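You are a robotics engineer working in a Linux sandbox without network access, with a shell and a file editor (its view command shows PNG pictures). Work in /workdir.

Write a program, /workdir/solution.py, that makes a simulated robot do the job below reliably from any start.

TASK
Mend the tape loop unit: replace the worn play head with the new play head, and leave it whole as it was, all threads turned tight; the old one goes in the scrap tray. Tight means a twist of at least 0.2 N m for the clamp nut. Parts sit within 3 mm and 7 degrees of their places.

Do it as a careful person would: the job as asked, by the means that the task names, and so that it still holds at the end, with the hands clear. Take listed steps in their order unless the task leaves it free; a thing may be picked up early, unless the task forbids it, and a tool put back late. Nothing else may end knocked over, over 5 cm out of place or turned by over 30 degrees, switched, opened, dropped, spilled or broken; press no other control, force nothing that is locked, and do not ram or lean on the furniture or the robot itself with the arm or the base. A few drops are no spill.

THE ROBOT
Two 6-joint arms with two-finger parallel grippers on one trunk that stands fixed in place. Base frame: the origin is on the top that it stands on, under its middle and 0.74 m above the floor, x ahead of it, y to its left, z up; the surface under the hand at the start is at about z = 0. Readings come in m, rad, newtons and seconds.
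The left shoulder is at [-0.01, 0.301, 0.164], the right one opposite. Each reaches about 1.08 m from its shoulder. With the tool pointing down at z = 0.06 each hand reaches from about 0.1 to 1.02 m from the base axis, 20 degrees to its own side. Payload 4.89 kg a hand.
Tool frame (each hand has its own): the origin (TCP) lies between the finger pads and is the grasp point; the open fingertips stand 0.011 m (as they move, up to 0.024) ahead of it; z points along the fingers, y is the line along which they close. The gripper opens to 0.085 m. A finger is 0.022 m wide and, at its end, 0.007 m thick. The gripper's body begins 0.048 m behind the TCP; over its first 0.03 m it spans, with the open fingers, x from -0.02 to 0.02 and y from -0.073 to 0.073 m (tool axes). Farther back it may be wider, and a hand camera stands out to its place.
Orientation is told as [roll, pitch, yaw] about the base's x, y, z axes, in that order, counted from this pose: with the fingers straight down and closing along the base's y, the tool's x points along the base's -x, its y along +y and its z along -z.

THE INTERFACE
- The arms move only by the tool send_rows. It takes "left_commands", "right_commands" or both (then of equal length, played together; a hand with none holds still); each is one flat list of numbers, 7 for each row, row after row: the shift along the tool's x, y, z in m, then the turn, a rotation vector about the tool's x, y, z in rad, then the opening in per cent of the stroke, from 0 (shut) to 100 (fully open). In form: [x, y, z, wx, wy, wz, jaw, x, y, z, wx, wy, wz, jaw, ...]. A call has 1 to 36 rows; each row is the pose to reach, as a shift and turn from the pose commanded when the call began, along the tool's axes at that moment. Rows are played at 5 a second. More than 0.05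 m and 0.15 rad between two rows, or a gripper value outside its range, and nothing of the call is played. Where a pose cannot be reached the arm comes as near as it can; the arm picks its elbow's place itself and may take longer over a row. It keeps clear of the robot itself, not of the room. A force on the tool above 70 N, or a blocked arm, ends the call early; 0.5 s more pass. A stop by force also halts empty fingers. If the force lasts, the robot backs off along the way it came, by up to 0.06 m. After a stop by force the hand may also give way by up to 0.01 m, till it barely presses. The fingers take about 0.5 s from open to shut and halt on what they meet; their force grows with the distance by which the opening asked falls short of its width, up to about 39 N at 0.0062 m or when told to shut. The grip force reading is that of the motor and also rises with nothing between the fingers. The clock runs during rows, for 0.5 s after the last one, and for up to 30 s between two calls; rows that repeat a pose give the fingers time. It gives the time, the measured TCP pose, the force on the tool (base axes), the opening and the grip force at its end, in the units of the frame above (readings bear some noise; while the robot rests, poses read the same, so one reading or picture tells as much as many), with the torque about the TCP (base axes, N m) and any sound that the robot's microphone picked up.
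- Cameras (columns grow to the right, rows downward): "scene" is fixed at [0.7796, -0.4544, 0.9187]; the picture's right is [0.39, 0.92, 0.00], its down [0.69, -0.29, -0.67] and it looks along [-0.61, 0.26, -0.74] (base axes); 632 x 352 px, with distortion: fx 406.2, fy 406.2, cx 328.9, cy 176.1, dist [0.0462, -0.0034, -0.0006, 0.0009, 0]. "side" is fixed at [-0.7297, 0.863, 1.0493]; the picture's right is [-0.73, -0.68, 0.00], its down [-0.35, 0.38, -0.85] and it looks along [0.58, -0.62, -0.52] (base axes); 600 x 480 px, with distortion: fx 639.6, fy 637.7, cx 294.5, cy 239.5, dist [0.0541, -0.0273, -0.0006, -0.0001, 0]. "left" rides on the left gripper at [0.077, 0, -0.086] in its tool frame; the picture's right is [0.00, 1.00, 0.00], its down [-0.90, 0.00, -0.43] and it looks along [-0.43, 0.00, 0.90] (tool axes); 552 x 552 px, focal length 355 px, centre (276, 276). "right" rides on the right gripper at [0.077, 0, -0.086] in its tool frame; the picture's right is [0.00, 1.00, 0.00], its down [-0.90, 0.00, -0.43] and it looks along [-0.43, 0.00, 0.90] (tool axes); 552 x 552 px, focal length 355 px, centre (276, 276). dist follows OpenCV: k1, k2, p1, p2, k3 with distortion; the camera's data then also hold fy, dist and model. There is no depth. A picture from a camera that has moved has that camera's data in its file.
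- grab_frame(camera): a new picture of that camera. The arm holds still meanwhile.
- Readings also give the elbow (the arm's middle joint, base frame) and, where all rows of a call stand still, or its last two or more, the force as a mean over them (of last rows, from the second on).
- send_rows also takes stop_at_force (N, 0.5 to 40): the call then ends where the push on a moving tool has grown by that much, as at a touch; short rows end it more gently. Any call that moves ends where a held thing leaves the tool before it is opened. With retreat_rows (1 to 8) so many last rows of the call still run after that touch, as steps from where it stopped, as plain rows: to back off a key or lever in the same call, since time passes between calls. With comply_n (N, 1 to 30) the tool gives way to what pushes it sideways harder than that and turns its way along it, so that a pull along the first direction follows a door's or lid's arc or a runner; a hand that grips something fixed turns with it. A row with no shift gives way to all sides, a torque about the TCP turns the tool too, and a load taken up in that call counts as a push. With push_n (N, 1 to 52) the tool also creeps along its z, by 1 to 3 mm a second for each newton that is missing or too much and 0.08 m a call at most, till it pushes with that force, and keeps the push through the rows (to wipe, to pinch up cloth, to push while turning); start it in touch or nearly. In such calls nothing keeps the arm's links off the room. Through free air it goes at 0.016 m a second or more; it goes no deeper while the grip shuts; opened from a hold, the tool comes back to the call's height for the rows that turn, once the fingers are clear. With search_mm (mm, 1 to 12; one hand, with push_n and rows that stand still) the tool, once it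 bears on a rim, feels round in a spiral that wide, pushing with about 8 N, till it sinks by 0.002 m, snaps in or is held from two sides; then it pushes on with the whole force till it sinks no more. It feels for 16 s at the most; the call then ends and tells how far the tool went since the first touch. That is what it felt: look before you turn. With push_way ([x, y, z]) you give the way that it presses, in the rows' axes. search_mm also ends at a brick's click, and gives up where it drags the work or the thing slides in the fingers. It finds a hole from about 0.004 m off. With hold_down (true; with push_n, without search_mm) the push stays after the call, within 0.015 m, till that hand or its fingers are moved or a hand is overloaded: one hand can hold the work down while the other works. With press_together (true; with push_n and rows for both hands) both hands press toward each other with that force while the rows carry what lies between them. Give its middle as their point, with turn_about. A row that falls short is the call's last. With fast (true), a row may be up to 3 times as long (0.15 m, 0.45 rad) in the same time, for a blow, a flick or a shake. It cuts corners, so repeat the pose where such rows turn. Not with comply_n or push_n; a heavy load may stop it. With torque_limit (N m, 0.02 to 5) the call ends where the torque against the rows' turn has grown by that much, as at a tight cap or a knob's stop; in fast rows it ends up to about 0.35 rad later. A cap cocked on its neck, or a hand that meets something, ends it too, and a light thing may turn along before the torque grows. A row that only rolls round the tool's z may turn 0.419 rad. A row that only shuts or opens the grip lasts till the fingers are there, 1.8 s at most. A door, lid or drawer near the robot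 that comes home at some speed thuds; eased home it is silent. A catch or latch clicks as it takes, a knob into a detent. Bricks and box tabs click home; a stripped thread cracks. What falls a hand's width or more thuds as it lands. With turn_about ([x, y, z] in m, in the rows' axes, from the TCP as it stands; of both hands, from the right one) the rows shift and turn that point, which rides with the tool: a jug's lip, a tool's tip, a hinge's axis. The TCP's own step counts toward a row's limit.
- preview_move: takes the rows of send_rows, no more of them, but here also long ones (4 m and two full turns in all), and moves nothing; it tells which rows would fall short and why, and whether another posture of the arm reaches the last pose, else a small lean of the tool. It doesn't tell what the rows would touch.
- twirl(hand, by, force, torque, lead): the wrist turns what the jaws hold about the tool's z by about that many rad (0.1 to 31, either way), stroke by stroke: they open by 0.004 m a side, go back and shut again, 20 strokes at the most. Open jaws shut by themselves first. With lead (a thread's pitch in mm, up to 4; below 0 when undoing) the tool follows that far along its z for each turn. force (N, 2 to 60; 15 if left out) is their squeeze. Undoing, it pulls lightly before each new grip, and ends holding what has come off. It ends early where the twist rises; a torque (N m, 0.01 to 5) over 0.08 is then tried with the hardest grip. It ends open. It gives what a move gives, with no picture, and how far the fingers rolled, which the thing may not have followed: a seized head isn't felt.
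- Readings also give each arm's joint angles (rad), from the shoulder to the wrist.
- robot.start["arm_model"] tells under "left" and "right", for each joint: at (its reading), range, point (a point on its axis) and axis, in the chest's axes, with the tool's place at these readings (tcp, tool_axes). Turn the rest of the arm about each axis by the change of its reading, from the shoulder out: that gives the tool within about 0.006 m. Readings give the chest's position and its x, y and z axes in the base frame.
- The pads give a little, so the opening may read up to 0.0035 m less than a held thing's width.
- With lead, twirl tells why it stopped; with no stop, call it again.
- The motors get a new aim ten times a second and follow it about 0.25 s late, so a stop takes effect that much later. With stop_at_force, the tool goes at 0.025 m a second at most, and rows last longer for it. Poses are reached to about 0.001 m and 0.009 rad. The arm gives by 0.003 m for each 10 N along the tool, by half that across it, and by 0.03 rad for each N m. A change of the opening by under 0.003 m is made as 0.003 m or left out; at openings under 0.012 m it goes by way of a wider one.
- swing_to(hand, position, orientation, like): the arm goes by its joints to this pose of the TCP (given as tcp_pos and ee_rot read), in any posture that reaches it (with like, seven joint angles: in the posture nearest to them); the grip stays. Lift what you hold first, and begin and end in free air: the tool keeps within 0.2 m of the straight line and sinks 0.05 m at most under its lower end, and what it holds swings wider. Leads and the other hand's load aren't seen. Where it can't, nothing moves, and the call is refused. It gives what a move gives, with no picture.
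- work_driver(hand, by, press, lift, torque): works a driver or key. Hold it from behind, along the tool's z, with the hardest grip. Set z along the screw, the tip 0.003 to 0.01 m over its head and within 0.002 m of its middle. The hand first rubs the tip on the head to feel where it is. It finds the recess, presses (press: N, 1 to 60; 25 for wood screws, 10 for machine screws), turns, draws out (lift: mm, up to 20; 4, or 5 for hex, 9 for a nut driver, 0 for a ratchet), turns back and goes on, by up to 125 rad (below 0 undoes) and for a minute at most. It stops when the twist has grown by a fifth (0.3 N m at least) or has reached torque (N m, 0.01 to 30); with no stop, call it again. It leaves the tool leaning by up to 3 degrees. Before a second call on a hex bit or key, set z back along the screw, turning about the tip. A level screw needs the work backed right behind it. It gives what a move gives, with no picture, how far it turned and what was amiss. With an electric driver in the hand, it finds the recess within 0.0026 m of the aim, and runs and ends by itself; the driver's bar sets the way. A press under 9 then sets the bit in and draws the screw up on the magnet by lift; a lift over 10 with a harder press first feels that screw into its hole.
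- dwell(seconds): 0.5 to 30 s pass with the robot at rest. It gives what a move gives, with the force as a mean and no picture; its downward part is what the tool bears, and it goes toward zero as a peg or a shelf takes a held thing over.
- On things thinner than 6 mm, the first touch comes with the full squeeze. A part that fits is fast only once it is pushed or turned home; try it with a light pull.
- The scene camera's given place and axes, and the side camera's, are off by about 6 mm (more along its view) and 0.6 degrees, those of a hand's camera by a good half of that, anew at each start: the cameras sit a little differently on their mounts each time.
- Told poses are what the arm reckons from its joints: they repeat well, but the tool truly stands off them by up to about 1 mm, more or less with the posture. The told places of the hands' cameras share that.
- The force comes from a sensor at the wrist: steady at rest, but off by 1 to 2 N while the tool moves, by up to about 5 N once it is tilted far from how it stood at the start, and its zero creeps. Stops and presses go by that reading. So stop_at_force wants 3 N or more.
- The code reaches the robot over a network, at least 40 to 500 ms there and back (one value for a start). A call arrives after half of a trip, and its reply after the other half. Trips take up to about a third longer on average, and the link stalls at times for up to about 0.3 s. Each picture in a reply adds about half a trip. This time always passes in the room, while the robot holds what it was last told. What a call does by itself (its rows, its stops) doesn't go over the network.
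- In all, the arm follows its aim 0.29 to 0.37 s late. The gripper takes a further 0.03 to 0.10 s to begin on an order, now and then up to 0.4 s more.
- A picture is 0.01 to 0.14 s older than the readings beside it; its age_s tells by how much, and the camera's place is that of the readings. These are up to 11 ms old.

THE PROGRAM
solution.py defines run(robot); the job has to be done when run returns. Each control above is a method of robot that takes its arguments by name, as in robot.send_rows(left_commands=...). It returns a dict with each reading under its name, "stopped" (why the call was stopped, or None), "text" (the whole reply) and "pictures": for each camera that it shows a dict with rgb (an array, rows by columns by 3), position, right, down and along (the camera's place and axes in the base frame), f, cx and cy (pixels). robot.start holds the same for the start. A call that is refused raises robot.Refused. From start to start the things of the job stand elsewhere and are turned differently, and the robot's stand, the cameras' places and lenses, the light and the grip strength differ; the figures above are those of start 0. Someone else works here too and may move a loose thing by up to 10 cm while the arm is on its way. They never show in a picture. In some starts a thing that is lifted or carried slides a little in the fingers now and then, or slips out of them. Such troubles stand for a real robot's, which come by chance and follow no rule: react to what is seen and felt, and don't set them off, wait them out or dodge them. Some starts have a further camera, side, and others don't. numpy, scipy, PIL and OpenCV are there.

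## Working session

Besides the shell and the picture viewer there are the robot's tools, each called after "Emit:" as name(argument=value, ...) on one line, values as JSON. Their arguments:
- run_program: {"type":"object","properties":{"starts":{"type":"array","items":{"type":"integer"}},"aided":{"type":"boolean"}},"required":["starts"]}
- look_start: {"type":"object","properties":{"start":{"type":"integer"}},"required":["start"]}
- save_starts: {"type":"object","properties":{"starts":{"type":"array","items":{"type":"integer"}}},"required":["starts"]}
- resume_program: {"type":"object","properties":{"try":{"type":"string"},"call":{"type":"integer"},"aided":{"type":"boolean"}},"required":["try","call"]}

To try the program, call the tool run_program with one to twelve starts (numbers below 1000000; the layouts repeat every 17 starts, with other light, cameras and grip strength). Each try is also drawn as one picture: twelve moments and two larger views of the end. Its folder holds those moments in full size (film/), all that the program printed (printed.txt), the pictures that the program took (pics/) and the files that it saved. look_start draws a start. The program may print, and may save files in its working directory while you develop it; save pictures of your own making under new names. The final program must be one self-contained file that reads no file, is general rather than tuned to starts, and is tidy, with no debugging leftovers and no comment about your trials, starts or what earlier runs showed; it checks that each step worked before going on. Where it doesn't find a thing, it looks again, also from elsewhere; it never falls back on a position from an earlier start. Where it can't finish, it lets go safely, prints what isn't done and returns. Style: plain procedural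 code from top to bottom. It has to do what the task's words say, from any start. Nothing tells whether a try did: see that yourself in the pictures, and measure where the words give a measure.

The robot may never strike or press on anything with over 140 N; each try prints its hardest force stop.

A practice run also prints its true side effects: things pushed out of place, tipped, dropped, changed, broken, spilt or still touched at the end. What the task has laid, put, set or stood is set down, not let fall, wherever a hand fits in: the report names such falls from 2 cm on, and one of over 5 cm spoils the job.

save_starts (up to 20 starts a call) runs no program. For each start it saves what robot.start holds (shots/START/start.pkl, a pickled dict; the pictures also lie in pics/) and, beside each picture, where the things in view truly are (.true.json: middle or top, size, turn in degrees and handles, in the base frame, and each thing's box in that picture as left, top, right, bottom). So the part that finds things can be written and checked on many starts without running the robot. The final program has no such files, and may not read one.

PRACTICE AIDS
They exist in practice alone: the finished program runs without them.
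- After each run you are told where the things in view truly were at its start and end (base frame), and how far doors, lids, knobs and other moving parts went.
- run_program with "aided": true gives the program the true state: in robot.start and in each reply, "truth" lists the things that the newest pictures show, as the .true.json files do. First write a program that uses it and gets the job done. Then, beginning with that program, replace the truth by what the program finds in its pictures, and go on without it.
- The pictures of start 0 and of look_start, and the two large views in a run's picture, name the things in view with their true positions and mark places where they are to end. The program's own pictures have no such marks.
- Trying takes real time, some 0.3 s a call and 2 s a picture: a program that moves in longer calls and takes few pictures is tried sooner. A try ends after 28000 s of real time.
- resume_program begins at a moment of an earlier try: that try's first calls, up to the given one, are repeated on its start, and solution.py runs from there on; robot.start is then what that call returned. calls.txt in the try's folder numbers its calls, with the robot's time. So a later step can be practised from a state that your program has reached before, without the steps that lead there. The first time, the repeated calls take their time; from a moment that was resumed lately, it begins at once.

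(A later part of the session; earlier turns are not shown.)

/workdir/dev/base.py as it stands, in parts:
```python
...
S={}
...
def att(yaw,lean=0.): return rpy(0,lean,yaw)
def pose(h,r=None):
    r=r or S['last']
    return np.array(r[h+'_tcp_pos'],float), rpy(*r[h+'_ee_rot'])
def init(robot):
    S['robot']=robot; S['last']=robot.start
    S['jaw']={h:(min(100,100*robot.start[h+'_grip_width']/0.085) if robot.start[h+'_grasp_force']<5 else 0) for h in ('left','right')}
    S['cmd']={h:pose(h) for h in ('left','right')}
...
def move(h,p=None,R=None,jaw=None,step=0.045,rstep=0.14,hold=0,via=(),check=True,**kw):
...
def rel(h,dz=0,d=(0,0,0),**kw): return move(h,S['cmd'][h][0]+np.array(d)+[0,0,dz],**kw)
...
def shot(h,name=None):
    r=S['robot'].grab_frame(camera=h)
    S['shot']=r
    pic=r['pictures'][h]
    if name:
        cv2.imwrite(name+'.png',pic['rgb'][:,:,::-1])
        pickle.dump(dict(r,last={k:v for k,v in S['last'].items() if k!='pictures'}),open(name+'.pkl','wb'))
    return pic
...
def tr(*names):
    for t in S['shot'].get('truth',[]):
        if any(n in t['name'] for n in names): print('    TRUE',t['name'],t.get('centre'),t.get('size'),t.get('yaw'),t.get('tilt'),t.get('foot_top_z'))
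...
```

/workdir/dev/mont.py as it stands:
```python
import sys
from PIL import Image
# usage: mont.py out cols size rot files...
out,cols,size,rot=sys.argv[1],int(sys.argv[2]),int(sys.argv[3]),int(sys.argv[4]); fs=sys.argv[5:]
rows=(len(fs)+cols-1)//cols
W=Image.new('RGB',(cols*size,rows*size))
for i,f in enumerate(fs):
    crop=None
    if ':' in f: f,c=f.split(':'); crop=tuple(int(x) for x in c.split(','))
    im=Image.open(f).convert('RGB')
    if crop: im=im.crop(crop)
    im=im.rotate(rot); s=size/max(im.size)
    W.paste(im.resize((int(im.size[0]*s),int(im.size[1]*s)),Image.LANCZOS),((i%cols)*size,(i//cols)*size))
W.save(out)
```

View /workdir/tmp/m2.png

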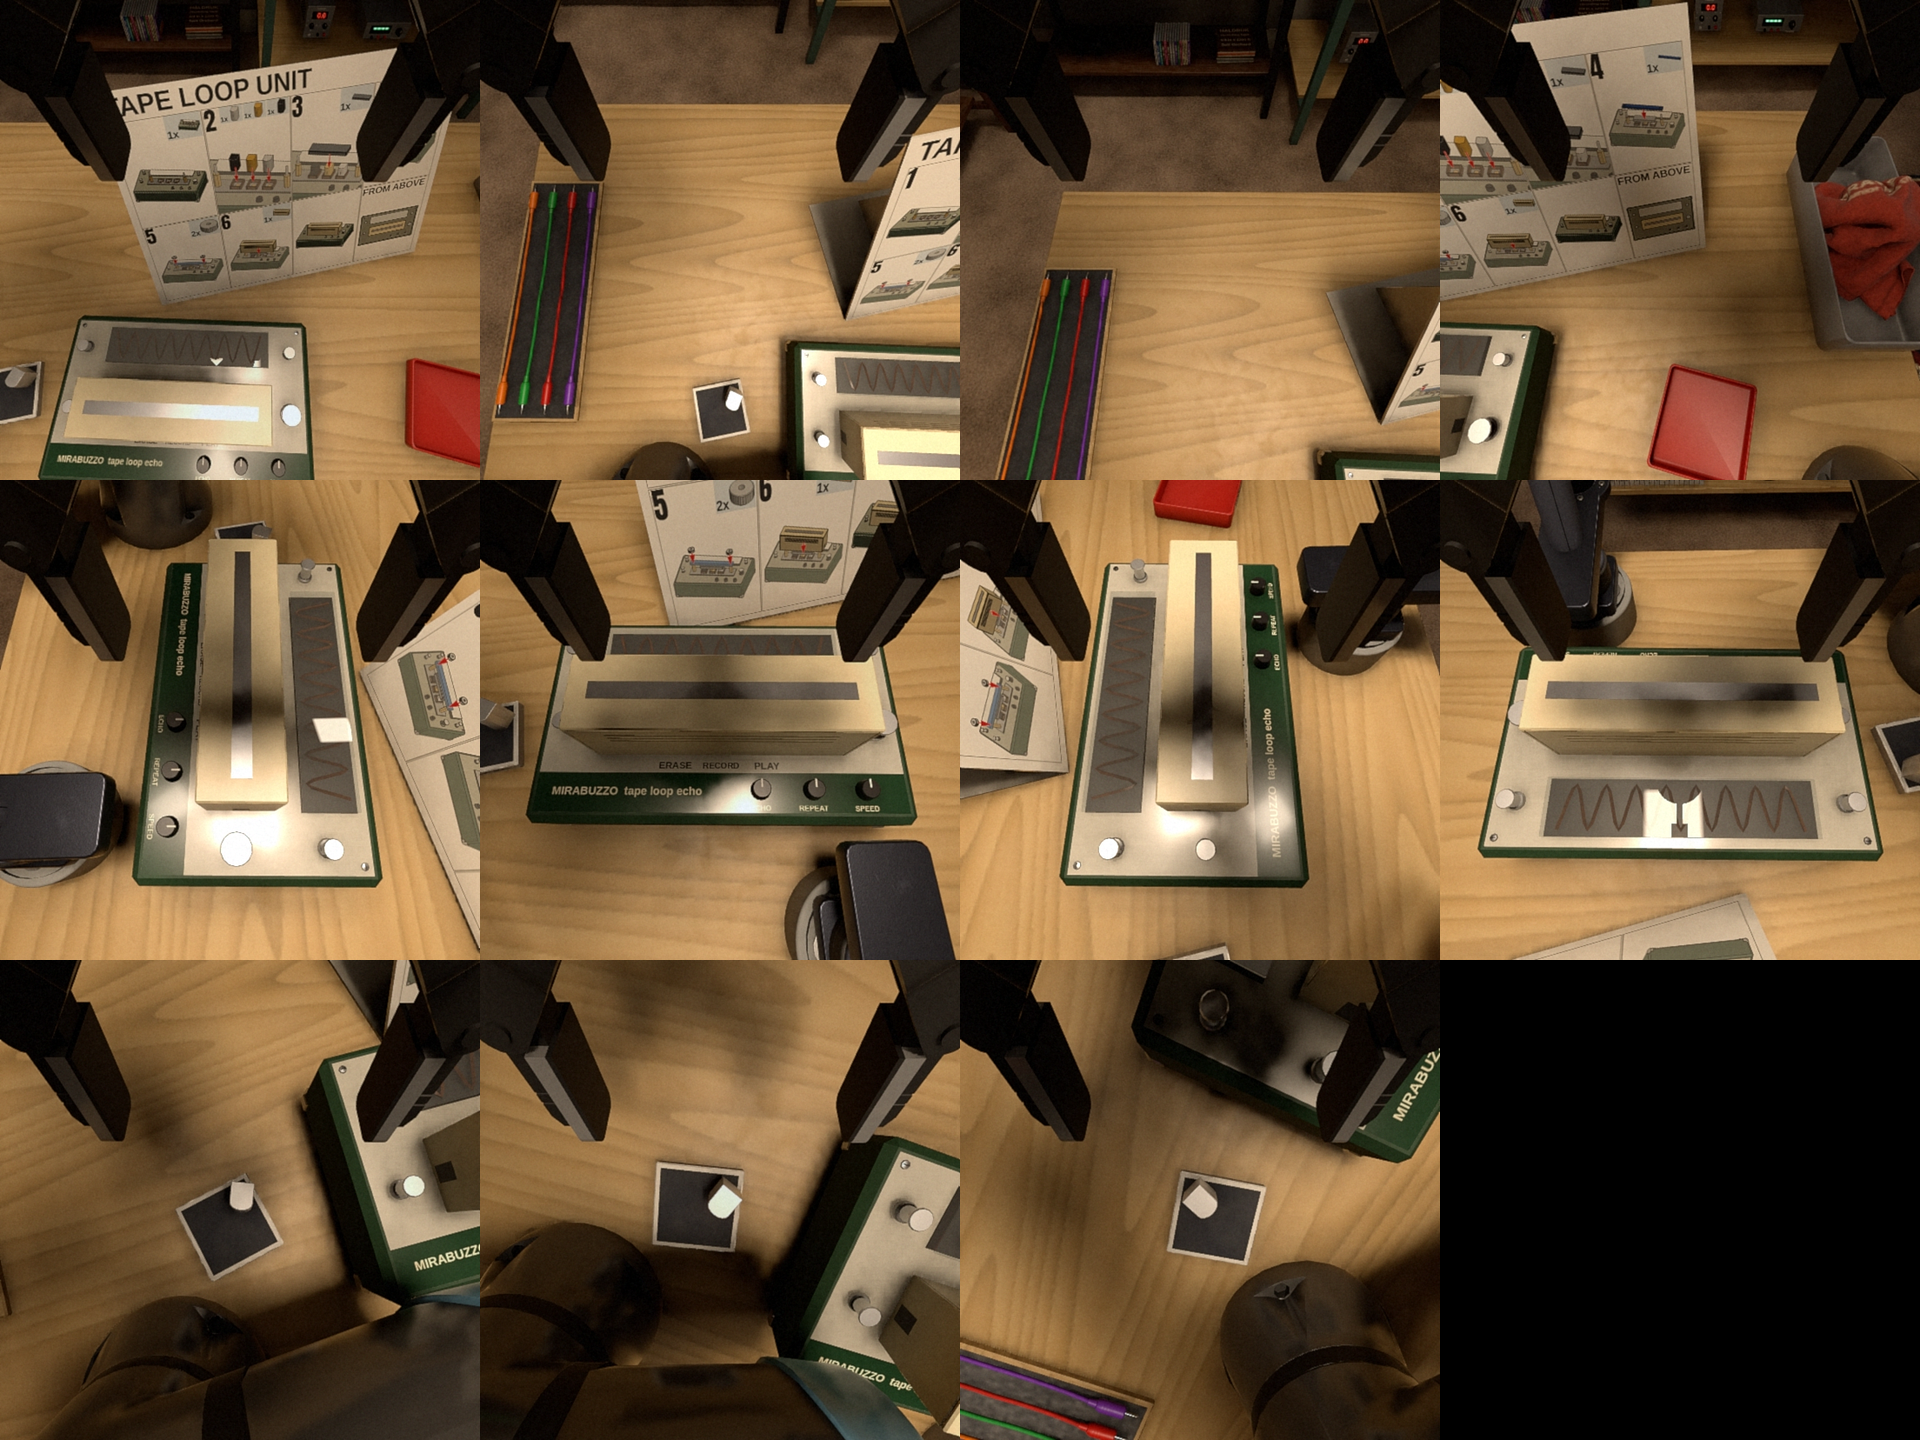

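```bash
cd /workdir; python dev/mont.py tmp/m.png 5 400 180 runs/008_start3/{oa,ob,hd0,hd1,hd2}.png runs/008_start8/{oa,ob,hd0,hd1,hd2}.png runs/008_start11/{oa,ob,hd0,hd1,hd2}.png; python dev/mont.py tmp/m2.png 4 480 180 runs/007_start0/{hd_a,hd_b,hd_c,hd_d,sh_a,sh_b,sh_e,sh_left,bar_b,bar_d,bar_left,n1_left}.png
```

```text
(no output)
```

View /workdir/tmp/m.png

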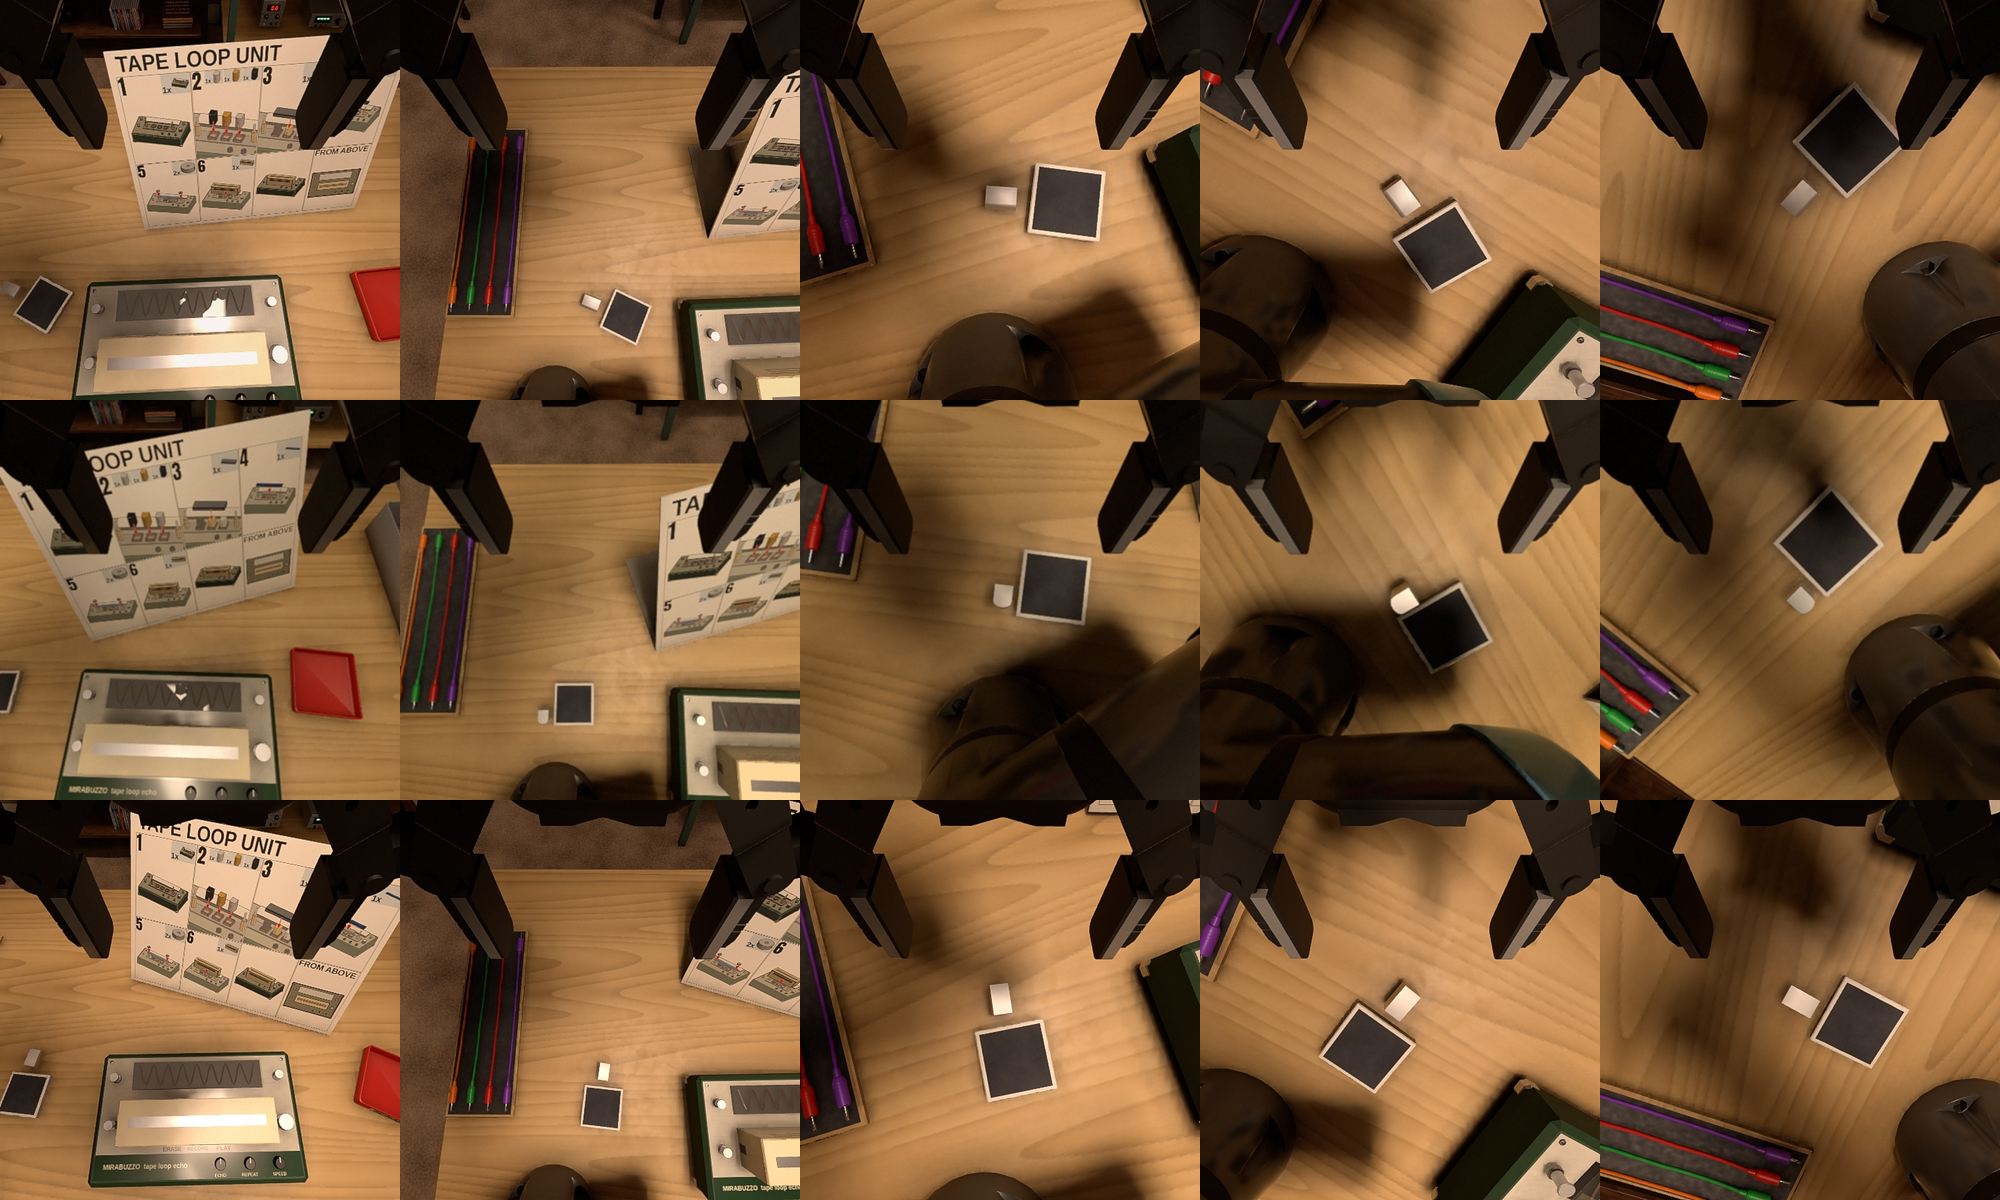

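View /workdir/tmp/m2.png

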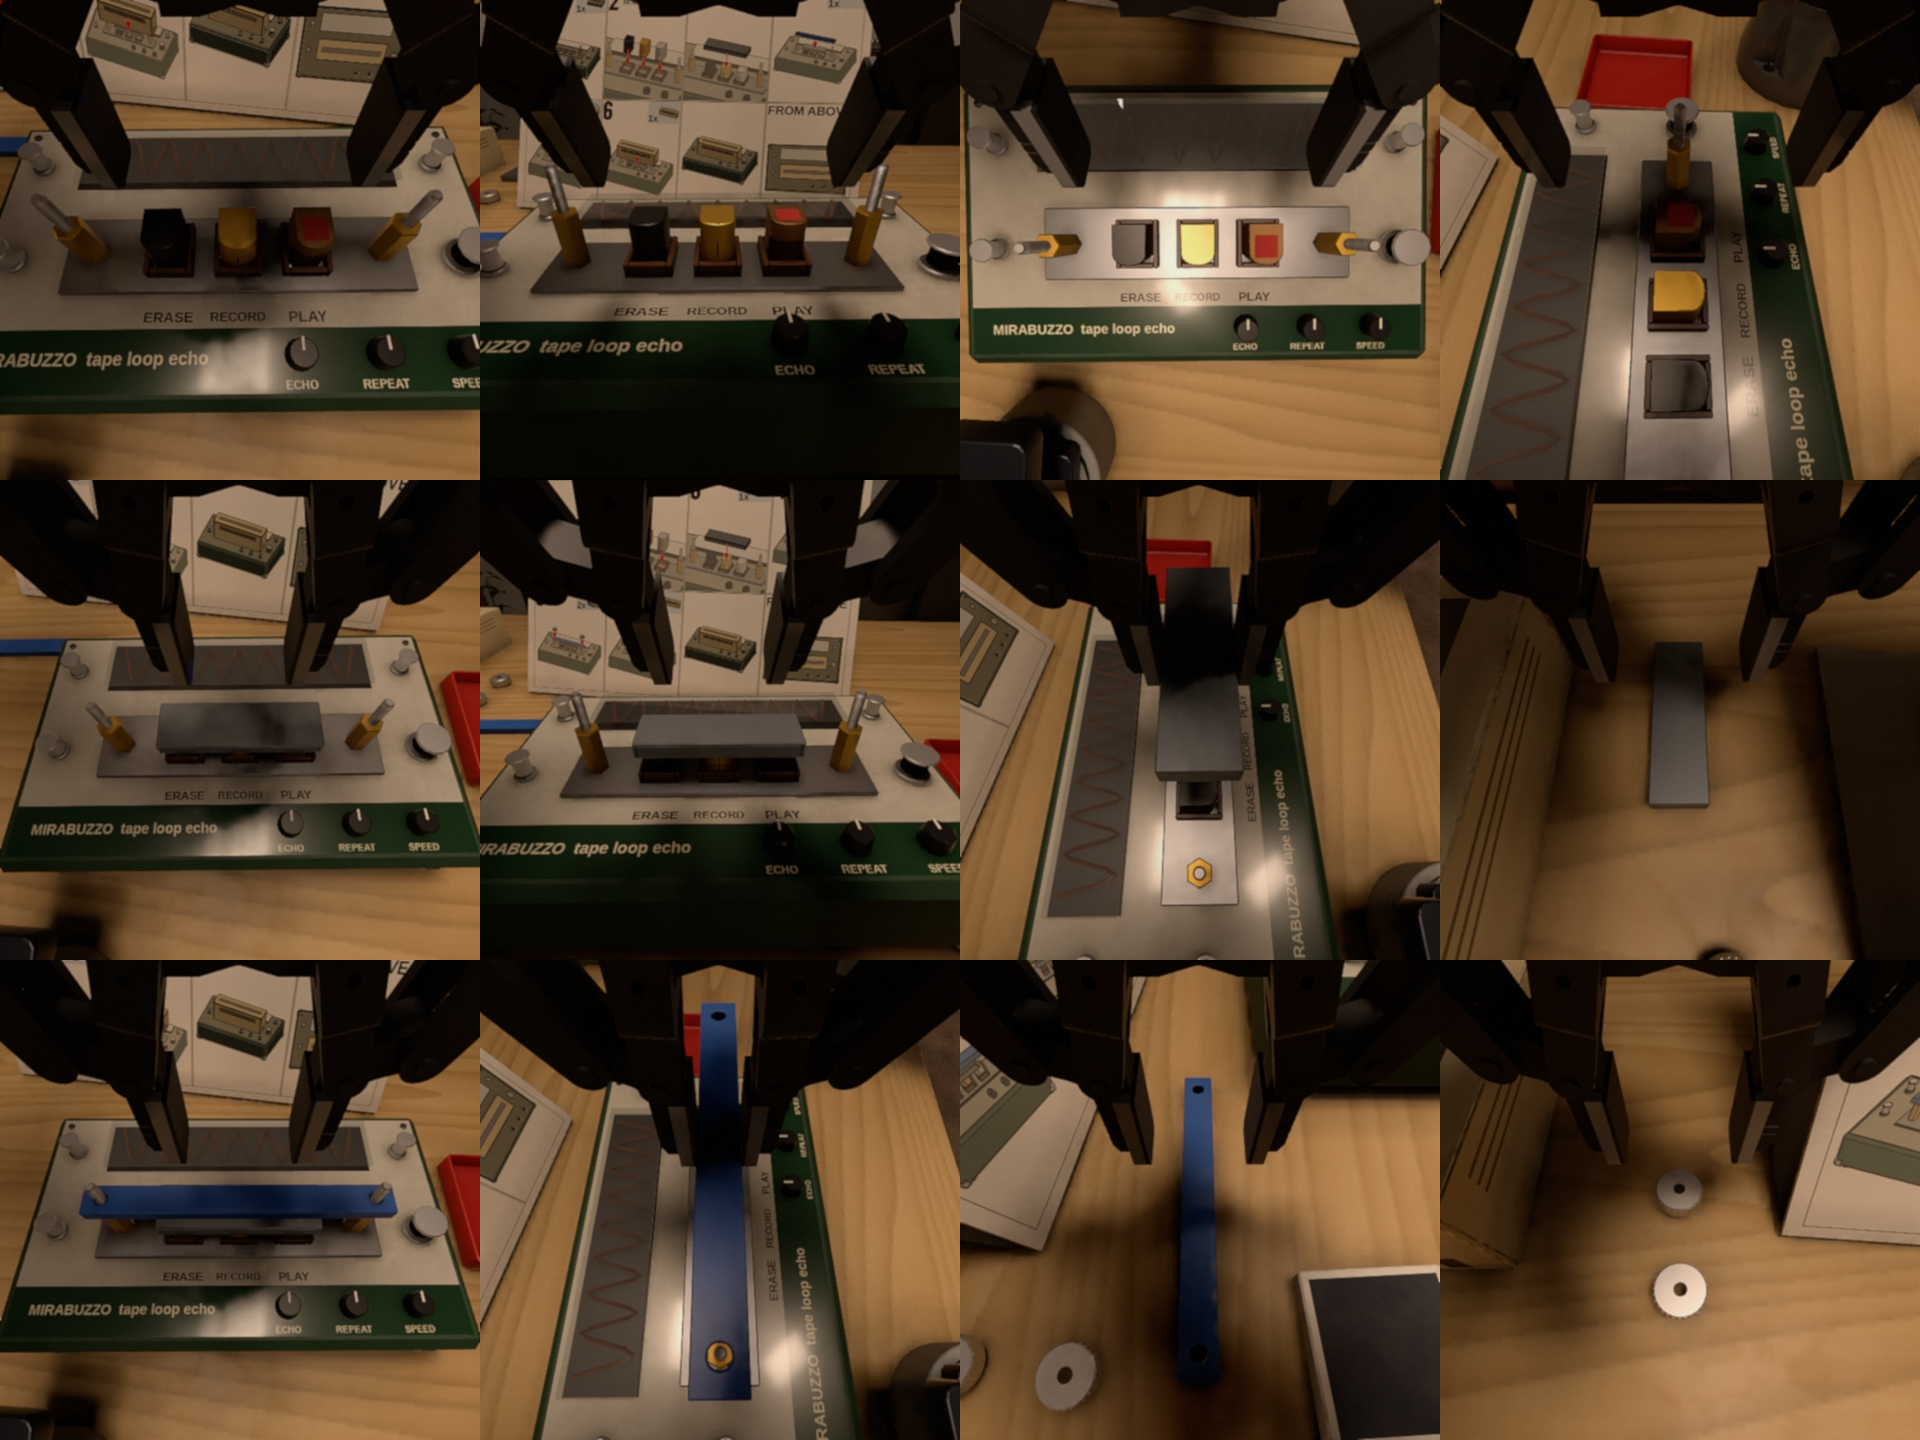

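```bash
cd /workdir; python -c "
import pickle,json,numpy as np
d=pickle.load(open('runs/007_start0/hd_c.pkl','rb'))
for t in d['truth']: print(t)
p=d['pictures']['left']; print({k:v for k,v in p.items() if k!='rgb'})
print(d['last']['text'])
for s in range(17):
    d=pickle.load(open(f'shots/{s}/start.pkl','rb'))
    p=d['pictures']['left']
    from scipy.spatial.transform import Rotation as Rot
    R=Rot.from_euler('xyz',d['left_ee_rot']).as_matrix()@np.diag([-1,1,-1])
    print(s,np.round(R.T@(np.array(p['position'])-d['left_tcp_pos']),4),np.round(R.T@np.array(p['along']),4),np.round(R.T@np.array(p['right']),4),p['f'],p['cx'],p['cy'],p['rgb'].shape,p.get('dist'),list(d['pictures']))
"; tail -30 runs/007_start0/printed.txt | cut -c1-250
```

```text
{'name': 'tape loop unit', 'centre': [0.196, -0.108, 0.066], 'size': [0.3, 0.18, 0.132], 'yaw': -86.0, 'tilt': 0, 'foot_top_z': [0.0, 0.132]}
{'name': 'erase head', 'centre': [0.181, -0.073, 0.091], 'size': [0.018, 0.022, 0.03], 'yaw': -86.0, 'tilt': 0, 'foot_top_z': [0.076, 0.106]}
{'name': 'record head', 'centre': [0.184, -0.109, 0.091], 'size': [0.018, 0.022, 0.03], 'yaw': -86.0, 'tilt': 0, 'foot_top_z': [0.076, 0.106]}
{'name': 'new play head', 'centre': [0.16, 0.183, 0.011], 'size': [0.018, 0.022, 0.03], 'yaw': -86.0, 'tilt': 90, 'foot_top_z': [-0.001, 0.023]}
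{'name': 'head cover', 'centre': [0.47, 0.33, 0.033], 'size': [0.197, 0.052, 0.065], 'yaw': 0.0, 'tilt': 0, 'foot_top_z': [0.0, 0.065]}
{'name': 'worn play head', 'centre': [0.186, -0.145, 0.091], 'size': [0.018, 0.022, 0.03], 'yaw': -86.0, 'tilt': 0, 'foot_top_z': [0.076, 0.106]}
{'name': 'echo scrap', 'top': [0.24, -0.363, 0.004], 'size': [0.104, 0.104], 'yaw': -89.0}
{'name': 'echo leaflet', 'centre': [0.468, -0.05, 0.133], 'size': [0.42, 0.193, 0.265], 'yaw': -94.0, 'tilt': 0, 'foot_top_z': [0.0, 0.265]}
{'name': 'scrap tray', 'centre': [0.24, -0.363, 0.011], 'size': [0.11, 0.11, 0.022], 'yaw': -89.0, 'tilt': 0, 'foot_top_z': [0.0, 0.022]}
{'name': 'spare head pad', 'centre': [0.22, 0.2, 0.006], 'size': [0.07, 0.07, 0.012], 'yaw': -83.0, 'tilt': 0, 'foot_top_z': [0.0, 0.012]}
{'position': array([ 0.1907, -0.109 ,  0.2689]), 'right': array([-0.0676,  0.9977, -0.0021]), 'down': array([ 0.9974,  0.0675, -0.0245]), 'along': array([-0.0243, -0.0038, -0.9997]), 'f': 355.4, 'cx': 276.0, 'cy': 276.0, 'age_s': 0.104}
time: 298.8
left_tcp_pos: [0.2195, -0.1072, 0.1576]
left_ee_rot: [-0.004, 0.469, 0.066]
left_force: [0.1, 0.5, -0.5]
left_ft_torque: [-0.08, 0.02, 0.05]
left_grip_width: 0.0848
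left_grasp_force: 0.1
left_joint angles: [0.862, 0.286, 0.0, 1.733, 1.726, 1.197, 0.874]
left_elbow: [0.1331, 0.324, 0.572]
right_tcp_pos: [-0.0007, -0.2358, 0.5998]
right_ee_rot: [-0.004, -0.002, 1.201]
right_force: [-0.3, -0.1, 0.1]
right_ft_torque: [0.04, -0.04, -0.01]
right_grip_width: 0.0852
right_grasp_force: 0.0
right_joint angles: [1.133, -0.504, 0.0, 1.182, 0.679, 1.574, -0.068]
right_elbow: [-0.033, -0.603, 0.5359]
left joints allow a turn about the tool's z of: [3.84, -2.094]
chest position: [-0.0, -0.0001, 0.164]
chest axes: [[1.0, 0.0, 0.0], [0.0, 1.0, 0.0], [0.0, 0.0, 1.0]]
0 [ 0.076   0.0003 -0.0862] [-4.307e-01  7.000e-04  9.025e-01] [-9.0e-04  1.0e+00 -1.2e-03] 355.4 276.0 276.0 (552, 552, 3) None ['scene', 'right', 'left', 'side']
1 [ 0.0773  0.     -0.0857] [-0.4304 -0.0021  0.9027] [-0.0019  1.      0.0014] 355.4 276.0 276.0 (552, 552, 3) None ['scene', 'right', 'left', 'side']
2 [ 0.0777 -0.0001 -0.086 ] [-4.311e-01  6.000e-04  9.024e-01] [ 0.e+00  1.e+00 -7.e-04] 355.4 276.0 276.0 (552, 552, 3) None ['scene', 'right', 'left', 'side']
3 [ 0.0772  0.     -0.0861] [-0.4312  0.0016  0.9022] [ 2.0e-04  1.0e+00 -1.7e-03] 355.4 276.0 276.0 (552, 552, 3) None ['scene', 'right', 'left', 'side']
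4 [ 0.077  -0.0004 -0.086 ] [-4.311e-01 -9.000e-04  9.024e-01] [-7.e-04  1.e+00  6.e-04] 355.4 276.0 276.0 (552, 552, 3) None ['scene', 'right', 'left', 'side']
5 [ 0.0763  0.0005 -0.0861] [-4.287e-01  4.000e-04  9.034e-01] [ 0.e+00  1.e+00 -5.e-04] 355.4 276.0 276.0 (552, 552, 3) None ['scene', 'right', 'left', 'side']
6 [ 0.077  -0.0006 -0.0863] [-4.305e-01  1.000e-04  9.027e-01] [ 1.e-04  1.e+00 -2.e-04] 355.4 276.0 276.0 (552, 552, 3) None ['scene', 'right', 'left', 'side']
7 [ 0.0767  0.0008 -0.0859] [-4.302e-01  4.000e-04  9.027e-01] [-3.e-04  1.e+00 -4.e-04] 355.4 276.0 276.0 (552, 552, 3) None ['scene', 'right', 'left', 'side']
8 [ 0.0772 -0.0001 -0.0861] [-0.4305 -0.0012  0.9026] [2.0e-04 1.0e+00 1.5e-03] 355.4 276.0 276.0 (552, 552, 3) None ['scene', 'right', 'left', 'side']
9 [ 0.0773  0.0006 -0.0862] [-4.297e-01 -9.000e-04  9.031e-01] [-1.e-03  1.e+00  5.e-04] 355.4 276.0 276.0 (552, 552, 3) None ['scene', 'right', 'left', 'side']
10 [ 0.0773  0.0004 -0.0858] [-4.298e-01 -8.000e-04  9.030e-01] [-2.e-04  1.e+00  8.e-04] 355.4 276.0 276.0 (552, 552, 3) None ['scene', 'right', 'left', 'side']
11 [ 0.0763  0.0002 -0.0861] [-0.4283 -0.002   0.9037] [-0.001   1.      0.0017] 355.4 276.0 276.0 (552, 552, 3) None ['scene', 'right', 'left', 'side']
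12 [ 0.0765  0.0006 -0.0861] [-4.305e-01  6.000e-04  9.026e-01] [-0.0014  1.     -0.0013] 355.4 276.0 276.0 (552, 552, 3) None ['scene', 'right', 'left', 'side']
13 [ 0.077  -0.0003 -0.0861] [-0.4302  0.      0.9028] [-0.0023  1.     -0.0012] 355.4 276.0 276.0 (552, 552, 3) None ['scene', 'right', 'left', 'side']
14 [ 0.0771 -0.0002 -0.086 ] [-4.298e-01  6.000e-04  9.029e-01] [1.7e-03 1.0e+00 2.0e-04] 355.4 276.0 276.0 (552, 552, 3) None ['scene', 'right', 'left', 'side']
15 [ 0.077   0.0006 -0.0857] [-0.429  -0.0012  0.9033] [-4.0e-04  1.0e+00  1.3e-03] 355.4 276.0 276.0 (552, 552, 3) None ['scene', 'right', 'left', 'side']
16 [ 0.0773  0.0004 -0.0863] [-4.298e-01 -8.000e-04  9.030e-01] [-1.e-04  1.e+00  8.e-04] 355.4 276.0 276.0 (552, 552, 3) None ['scene', 'right', 'left', 'side']
l mv [183.4, -109.4, 119.8] err [-0.6, -0.4, -0.2] [-4, -1, -2] F [-0.1, 0.2, -0.4] T [-0.02, -0.03, 0.0] w 0.0512 0.0 t 268.4 
l mv [183.4, -109.4, 119.9] err [-0.6, -0.4, -0.1] [-4, -1, -2] F [-0.2, 0.1, -0.1] T [-0.01, -0.05, 0.0] w 0.0288 38.7 t 269.8 
l mv [183.1, -109.2, 122.4] err [-0.9, -0.2, -0.6] [-4, -1, -2] F [-0.1, -0.3, -0.9] T [0.06, -0.03, -0.01] w 0.0288 39.4 t 271.0 
l mv [183.3, -109.2, 125.2] err [-0.7, -0.2, -0.8] [-4, -1, -2] F [0.1, -0.1, -0.8] T [0.03, -0.01, -0.02] w 0.0288 38.6 t 272.0 
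l mv [183.4, -109.4, 135.7] err [-0.6, -0.4, -0.3] [-4, -1, -2] F [-0.2, -0.2, -1.2] T [0.05, -0.05, -0.02] w 0.0288 39.3 t 273.0 
l mv [183.2, -108.9, 195.5] err [-0.8, 0.1, -0.5] [-4, -1, -2] F [-0.2, -0.2, -0.6] T [0.05, -0.06, 0.01] w 0.0288 38.6 t 275.1 
    TRUE erase head [0.181, -0.073, 0.091] [0.018, 0.022, 0.03] -86.0 0 [0.076, 0.106]
    TRUE new play head [0.16, 0.183, 0.011] [0.018, 0.022, 0.03] -86.0 90 [-0.001, 0.023]
    TRUE head shield [0.183, -0.109, 0.178] [0.097, 0.029, 0.011] -86.0 0 [0.173, 0.184]
    TRUE head cover [0.47, 0.33, 0.033] [0.197, 0.052, 0.065] 0.0 0 [0.0, 0.065]
    TRUE spare head pad [0.22, 0.2, 0.006] [0.07, 0.07, 0.012] -83.0 0 [0.0, 0.012]
l mv [279.7, 199.7, 200.0] err [-0.3, -0.3, 0.0] [-2, -1, -2] F [-0.3, -0.1, -0.8] T [0.06, -0.07, 0.0] w 0.0288 38.4 t 277.9 
l mv [530.3, 239.4, 32.8] err [0.3, -0.6, 0.8] [-4, -7, -2] F [0.0, -0.1, -0.7] T [0.03, -0.04, 0.04] w 0.0288 38.4 t 281.9 
l mv [530.0, 239.5, 23.4] err [0.0, -0.5, 5.4] [-2, -5, -3] F [-0.3, 0.5, 1.2] T [0.0, -0.05, 0.01] w 0.0288 38.5 t 284.1 ["stopped in row 7 (left hand): the force on the tool changed by as much as was asked; the commanded pose now lies on the row's 
l mv [530.0, 239.5, 23.4] err [0.0, 0.0, 0.0] [-1, 0, 0] F [-0.3, 0.4, 0.0] T [-0.03, -0.07, 0.01] w 0.0508 0.0 t 285.9 
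l mv [530.8, 239.2, 73.5] err [0.8, -0.3, 0.1] [2, 1, 0] F [-0.2, -0.2, -0.7] T [0.03, -0.04, 0.0] w 0.0508 0.1 t 287.3 
l mv [529.9, 239.2, 200.2] err [-0.1, -0.8, 0.2] [0, -2, -3] F [-0.6, 0.3, -0.4] T [-0.02, -0.09, -0.02] w 0.0508 0.1 t 289.1 
    TRUE head shield [0.53, 0.239, 0.006] [0.097, 0.029, 0.011] 0.0 0 [0.0, 0.011]
l mv [220.3, -0.5, 200.1] err [0.3, -0.5, 0.1] [5, 2, -2] F [0.3, -0.2, -0.6] T [0.01, 0.05, 0.0] w 0.0848 0.2 t 292.3 
l mv [192.7, -109.3, 148.5] err [0.6, -0.9, 0.1] [5, 5, -4] F [-0.2, 0.1, -0.3] T [0.0, -0.04, -0.01] w 0.0848 0.0 t 293.9 
    TRUE erase head [0.181, -0.073, 0.091] [0.018, 0.022, 0.03] -86.0 0 [0.076, 0.106]
    TRUE record head [0.184, -0.109, 0.091] [0.018, 0.022, 0.03] -86.0 0 [0.076, 0.106]
    TRUE new play head [0.16, 0.183, 0.011] [0.018, 0.022, 0.03] -86.0 90 [-0.001, 0.023]
    TRUE head cover [0.47, 0.33, 0.033] [0.197, 0.052, 0.065] 0.0 0 [0.0, 0.065]
    TRUE worn play head [0.186, -0.145, 0.091] [0.018, 0.022, 0.03] -86.0 0 [0.076, 0.106]
    TRUE spare head pad [0.22, 0.2, 0.006] [0.07, 0.07, 0.012] -83.0 0 [0.0, 0.012]
l mv [152.0, -112.2, 147.7] err [2.9, -0.8, -0.1] [1, 33, 0] F [-0.9, -0.6, -0.7] T [0.12, -0.18, 0.03] w 0.0848 0.0 t 296.0 
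l mv [219.5, -107.2, 157.6] err [3.5, -0.4, -1.8] [-6, 29, -2] F [0.1, 0.5, -0.5] T [-0.08, 0.02, 0.05] w 0.0848 0.1 t 298.8 
l mv [187.9, -148.0, 147.2] err [3.3, -0.9, -1.2] [0, 31, 0] F [-0.3, 0.3, -0.2] T [-0.01, -0.04, 0.0] w 0.0848 0.0 t 302.4 
l mv [188.0, -147.9, 147.2] err [3.4, -0.8, -1.2] [0, 31, 2] F [-0.5, 0.4, -0.3] T [-0.01, -0.05, -0.01] w 0.0848 0.1 t 303.7 
```

```bash
cd /workdir; python -c "
import json,glob
for s in range(17):
    seen={}
    for f in glob.glob(f'shots/{s}/pics/*.true.json'):
        d=json.load(open(f))
        for t in (d if isinstance(d,list) else d.get('things',d)):
            seen[t['name']]=t
    for n in ('new play head','spare head pad'):
        t=seen.get(n); print(s,{k:v for k,v in t.items() if k not in('box','handles')} if t else None)
"
```

```text
0 {'name': 'new play head', 'centre': [0.16, 0.183, 0.011], 'size': [0.018, 0.022, 0.03], 'yaw': -86.0, 'tilt': 90, 'foot_top_z': [-0.001, 0.023]}
0 None
1 {'name': 'new play head', 'centre': [0.219, 0.33, 0.009], 'size': [0.018, 0.022, 0.03], 'yaw': 7.0, 'tilt': 90, 'foot_top_z': [0.0, 0.018]}
1 None
2 {'name': 'new play head', 'centre': [0.196, 0.325, 0.027], 'size': [0.018, 0.022, 0.03], 'yaw': -113.0, 'tilt': 0, 'foot_top_z': [0.012, 0.042]}
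2 None
3 {'name': 'new play head', 'centre': [0.236, 0.359, 0.009], 'size': [0.018, 0.022, 0.03], 'yaw': 158.0, 'tilt': 90, 'foot_top_z': [0.0, 0.018]}
3 None
4 {'name': 'new play head', 'centre': [0.273, 0.374, 0.015], 'size': [0.018, 0.022, 0.03], 'yaw': -28.0, 'tilt': 0, 'foot_top_z': [0.0, 0.03]}
4 {'name': 'spare head pad', 'centre': [0.225, 0.393, 0.006], 'size': [0.07, 0.07, 0.012], 'yaw': -93.0, 'tilt': 0, 'foot_top_z': [0.0, 0.012]}
5 {'name': 'new play head', 'centre': [0.279, 0.333, 0.015], 'size': [0.018, 0.022, 0.03], 'yaw': -112.0, 'tilt': 0, 'foot_top_z': [0.0, 0.03]}
5 None
6 {'name': 'new play head', 'centre': [0.248, 0.341, 0.015], 'size': [0.018, 0.022, 0.03], 'yaw': -122.0, 'tilt': 0, 'foot_top_z': [0.0, 0.03]}
6 None
7 {'name': 'new play head', 'centre': [0.273, 0.403, 0.009], 'size': [0.018, 0.022, 0.03], 'yaw': 65.0, 'tilt': 90, 'foot_top_z': [0.0, 0.018]}
7 None
8 {'name': 'new play head', 'centre': [0.212, 0.44, 0.015], 'size': [0.018, 0.022, 0.03], 'yaw': -89.0, 'tilt': 0, 'foot_top_z': [0.0, 0.03]}
8 {'name': 'spare head pad', 'centre': [0.23, 0.39, 0.006], 'size': [0.07, 0.07, 0.012], 'yaw': -90.0, 'tilt': 0, 'foot_top_z': [0.0, 0.012]}
9 {'name': 'new play head', 'centre': [0.237, 0.281, 0.027], 'size': [0.018, 0.022, 0.03], 'yaw': -38.0, 'tilt': 0, 'foot_top_z': [0.012, 0.042]}
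9 None
10 {'name': 'new play head', 'centre': [0.287, 0.427, 0.009], 'size': [0.018, 0.022, 0.03], 'yaw': 105.0, 'tilt': 90, 'foot_top_z': [0.0, 0.018]}
10 {'name': 'spare head pad', 'centre': [0.22, 0.403, 0.006], 'size': [0.07, 0.07, 0.012], 'yaw': -86.0, 'tilt': 0, 'foot_top_z': [0.0, 0.012]}
11 {'name': 'new play head', 'centre': [0.29, 0.335, 0.011], 'size': [0.018, 0.022, 0.03], 'yaw': 82.0, 'tilt': 90, 'foot_top_z': [-0.001, 0.023]}
11 None
12 {'name': 'new play head', 'centre': [0.216, 0.437, 0.027], 'size': [0.018, 0.022, 0.03], 'yaw': 150.0, 'tilt': 0, 'foot_top_z': [0.012, 0.042]}
12 None
13 {'name': 'new play head', 'centre': [0.2, 0.312, 0.027], 'size': [0.018, 0.022, 0.03], 'yaw': -49.0, 'tilt': 0, 'foot_top_z': [0.012, 0.042]}
13 None
14 {'name': 'new play head', 'centre': [0.244, 0.344, 0.015], 'size': [0.018, 0.022, 0.03], 'yaw': -164.0, 'tilt': 0, 'foot_top_z': [0.0, 0.03]}
14 None
15 {'name': 'new play head', 'centre': [0.261, 0.415, 0.009], 'size': [0.018, 0.022, 0.03], 'yaw': 97.0, 'tilt': 90, 'foot_top_z': [0.0, 0.018]}
15 None
16 {'name': 'new play head', 'centre': [0.283, 0.32, 0.009], 'size': [0.018, 0.022, 0.03], 'yaw': 80.0, 'tilt': 90, 'foot_top_z': [0.0, 0.018]}
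16 None
```

```bash
cd /workdir; cat > dev/e8.py <<'EOF'
def goto(h,p,R,n=3,tol=0.0003,**kw):
    p=np.array(p,float)
    move(h,p,R,**kw)
    for i in range(n):
        pm,Rm=pose(h); e=p-pm; w=Rot.from_matrix(R@Rm.T).as_rotvec()
        if np.abs(e).max()<tol and np.abs(w).max()<0.003: break
        pc,Rc=S['cmd'][h]
        move(h,pc+e,Rot.from_rotvec(w).as_matrix()@Rc,check=False)
def run(robot):
    init(robot); h='left'
    yaw=np.radians(4); R=att(yaw); f=R@[-1,0,0]; l=R@[0,1,0]
    c=np.array([0.1862,-0.1448,0])
    move(h,c+[0.02,0,0.17],R,jaw=34)
    goto(h,c+[0,0,0.14],R); shot(h,'w_above')
    goto(h,c+[0,0,0.116],R,step=0.01); shot(h,'w_open')
    move(h,jaw=0); shot(h,'w_shut')
    p0=S['cmd'][h][0].copy()
    for name,d in (('f',f),('l',l)):
        for s in (1,2,3,0,-1,-2,-3,0):
            print(name,s,end=' '); move(h,p0+d*s*0.001,check=False,hold=2)
    for i in range(1,13):
        r=move(h,p0+[0,0,0.001*i],check=False)
    shot(h,'w_12'); tr('worn','unit')
    move(h,p0+[0,0,0.03],step=0.01); shot(h,'w_30'); tr('worn','unit')
    move(h,p0+[0.03,0,0.03],step=0.01); shot(h,'w_sock')
    move(h,p0+[0,0,0.015],step=0.01)
    for name,d in (('0',0*f),('f',f),('f2',2*f),('-f2',-2*f),('l',l),('l2',2*l),('-l2',-2*l)):
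        print('TRY',name)
        move(h,p0+d*0.001+[0,0,0.014],check=False)
        move(h,p0+d*0.001+[0,0,-0.001],stop_at_force=5,step=0.002,check=False)
        move(h,hold=2,check=False)
        rel(h,0.014,step=0.005,check=False)
    shot(h,'w_end'); tr('worn','unit')
EOF
cat dev/base.py dev/e8.py > solution.py; tail -3 runs/007_start0/calls.txt
```

```text
224 302.4 s send_rows
225 302.6 s grab_frame
226 303.7 s send_rows
```

Emit:
resume_program(try="007_start0", call=226, aided=true)

```text
start 0: the program ran to its end; ended at 399 s after 81 calls; force stops 0; side effects: echo worn is still touched; picture: runs/009_start0/film.png
truly, at the start (base frame, m): tape loop unit middle [0.196, -0.108, 0.066], turned -86.0 degrees; new play head middle [0.16, 0.183, 0.011], turned -86.0 degrees; head cover middle [0.184, -0.109, 0.105], turned -86.0 degrees; echo scrap top [0.24, -0.363, 0.004], turned -89.0 degrees; echo leaflet middle [0.463, -0.039, 0.133], turned -94.0 degrees; red kids t-shirt middle [0.452, -0.618, 0.044], its own corners (two of the hem, then the upper outer ends) [[0.446, -0.558, 0.01], [0.46, -0.619, 0.006], [0.349, -0.661, 0.005], [0.534, -0.571, 0.005]], the middle of its top edge [0.422, -0.663, 0.009], 16% lying open; merch bin middle [0.44, -0.613, 0.043], turned -90.0 degrees
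truly, at the end (base frame, m): tape loop unit middle [0.196, -0.108, 0.066], turned -86.0 degrees; erase head middle [0.181, -0.073, 0.091], turned -86.0 degrees; record head middle [0.184, -0.109, 0.091], turned -86.0 degrees; new play head middle [0.16, 0.183, 0.011], turned -86.0 degrees; head shield middle [0.53, 0.239, 0.006], turned 0.0 degrees; clamp bar middle [0.31, 0.131, 0.005], turned -86.0 degrees; clamp nut middle [0.359, 0.22, 0.007], turned 63.0 degrees; head cover middle [0.47, 0.33, 0.033], turned 0.0 degrees; worn play head middle [0.186, -0.146, 0.104], turned -86.0 degrees; echo scrap top [0.24, -0.363, 0.004], turned -89.0 degrees; scrap tray middle [0.24, -0.363, 0.011], turned -89.0 degrees; echo leaflet middle [0.468, -0.05, 0.133], turned -94.0 degrees; spare head pad middle [0.22, 0.2, 0.006], turned -83.0 degrees
 -0.4, 8.6] [0, -3, 0] F [1.1, -0.4, -0.8] T [0.08, -0.09, -0.02] w 0.018 38.5 t 378.3 ["stopped in row 6 (left hand): the force on the tool changed by as much as was asked; the commanded pose now lies on the row's line, as far along as the tool got"]
l mv [185.7, -145.4, 123.5] err [-0.2, -0.1, 0.5] [0, 2, 0] F [0.5, -0.5, -0.3] T [0.08, -0.02, -0.01] w 0.018 38.5 t 379.7 
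l mv [185.3, -145.2, 137.2] err [-0.6, 0.1, 0.2] [0, 2, 0] F [-0.7, 0.1, -0.3] T [-0.01, -0.12, -0.01] w 0.018 38.7 t 381.1 
TRY l
l mv [185.9, -143.4, 130.3] err [-0.5, 0.4, 0.9] [0, 2, 0] F [-0.8, -0.2, -0.1] T [0.03, -0.13, -0.01] w 0.018 38.6 t 382.2 
l mv [185.8, -143.3, 124.7] err [-0.6, 0.5, 10.3] [0, 2, 0] F [-0.3, 0.4, 0.9] T [-0.06, -0.09, 0.0] w 0.018 38.8 t 383.9 ["stopped in row 6 (left hand): the force on the tool changed by as much as was asked; the commanded pose now lies on the row's line, as far along as the tool got"]
l mv [185.8, -143.3, 124.7] err [0.0, 0.0, 0.0] [0, 0, 0] F [-0.2, 0.3, 0.4] T [-0.01, -0.06, 0.01] w 0.018 38.7 t 385.4 
l mv [185.8, -143.2, 138.4] err [0.0, 0.1, -0.3] [0, 0, 0] F [0.0, 0.1, -0.6] T [0.01, -0.02, 0.0] w 0.018 38.8 t 386.8 
TRY l2
l mv [186.0, -143.2, 129.5] err [-0.4, -0.4, 0.1] [0, 0, 0] F [-0.4, 0.2, -0.3] T [-0.01, -0.07, 0.01] w 0.018 38.6 t 387.8 
l mv [186.7, -144.2, 123.5] err [0.3, -1.4, 9.1] [-4, 0, 0] F [0.2, -1.9, 0.5] T [-0.01, 0.0, -0.01] w 0.018 38.6 t 389.7 ["stopped in row 6 (left hand): the force on the tool changed by as much as was asked; the commanded pose now lies on the row's line, as far along as the tool got"]
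l mv [186.8, -143.8, 124.2] err [0.1, 0.4, 0.7] [2, 0, 0] F [-0.1, -2.2, 1.2] T [0.02, 0.03, -0.01] w 0.018 38.7 t 391.1 
l mv [186.0, -143.0, 137.0] err [-0.7, 1.2, -0.5] [3, 0, 0] F [-0.6, 0.0, -1.3] T [0.01, -0.08, 0.0] w 0.018 39.2 t 392.5 
TRY -l2
l mv [186.4, -146.0, 129.9] err [-0.2, 0.8, 0.5] [3, 0, 0] F [0.0, 0.1, -0.4] T [0.0, -0.01, 0.0] w 0.018 38.5 t 393.5 
l mv [186.2, -145.8, 115.6] err [-0.4, 1.0, 1.2] [3, 0, 0] F [-0.8, 0.7, 2.9] T [0.0, -0.09, 0.0] w 0.018 39.2 t 395.9 
l mv [186.2, -145.8, 115.6] err [-0.4, 1.0, 1.2] [3, 0, 0] F [-0.6, 0.6, 2.8] T [0.02, -0.06, 0.0] w 0.018 39.6 t 397.3 
l mv [186.2, -145.7, 128.2] err [-0.4, 1.1, -0.2] [3, 0, 0] F [-0.2, 0.2, -0.5] T [-0.04, -0.05, -0.01] w 0.018 38.4 t 398.7 
    TRUE tape loop unit [0.196, -0.108, 0.066] [0.3, 0.18, 0.132] -86.0 0 [0.0, 0.132]
    TRUE worn play head [0.186, -0.146, 0.104] [0.018, 0.022, 0.03] -86.0 0 [0.089, 0.119]
```

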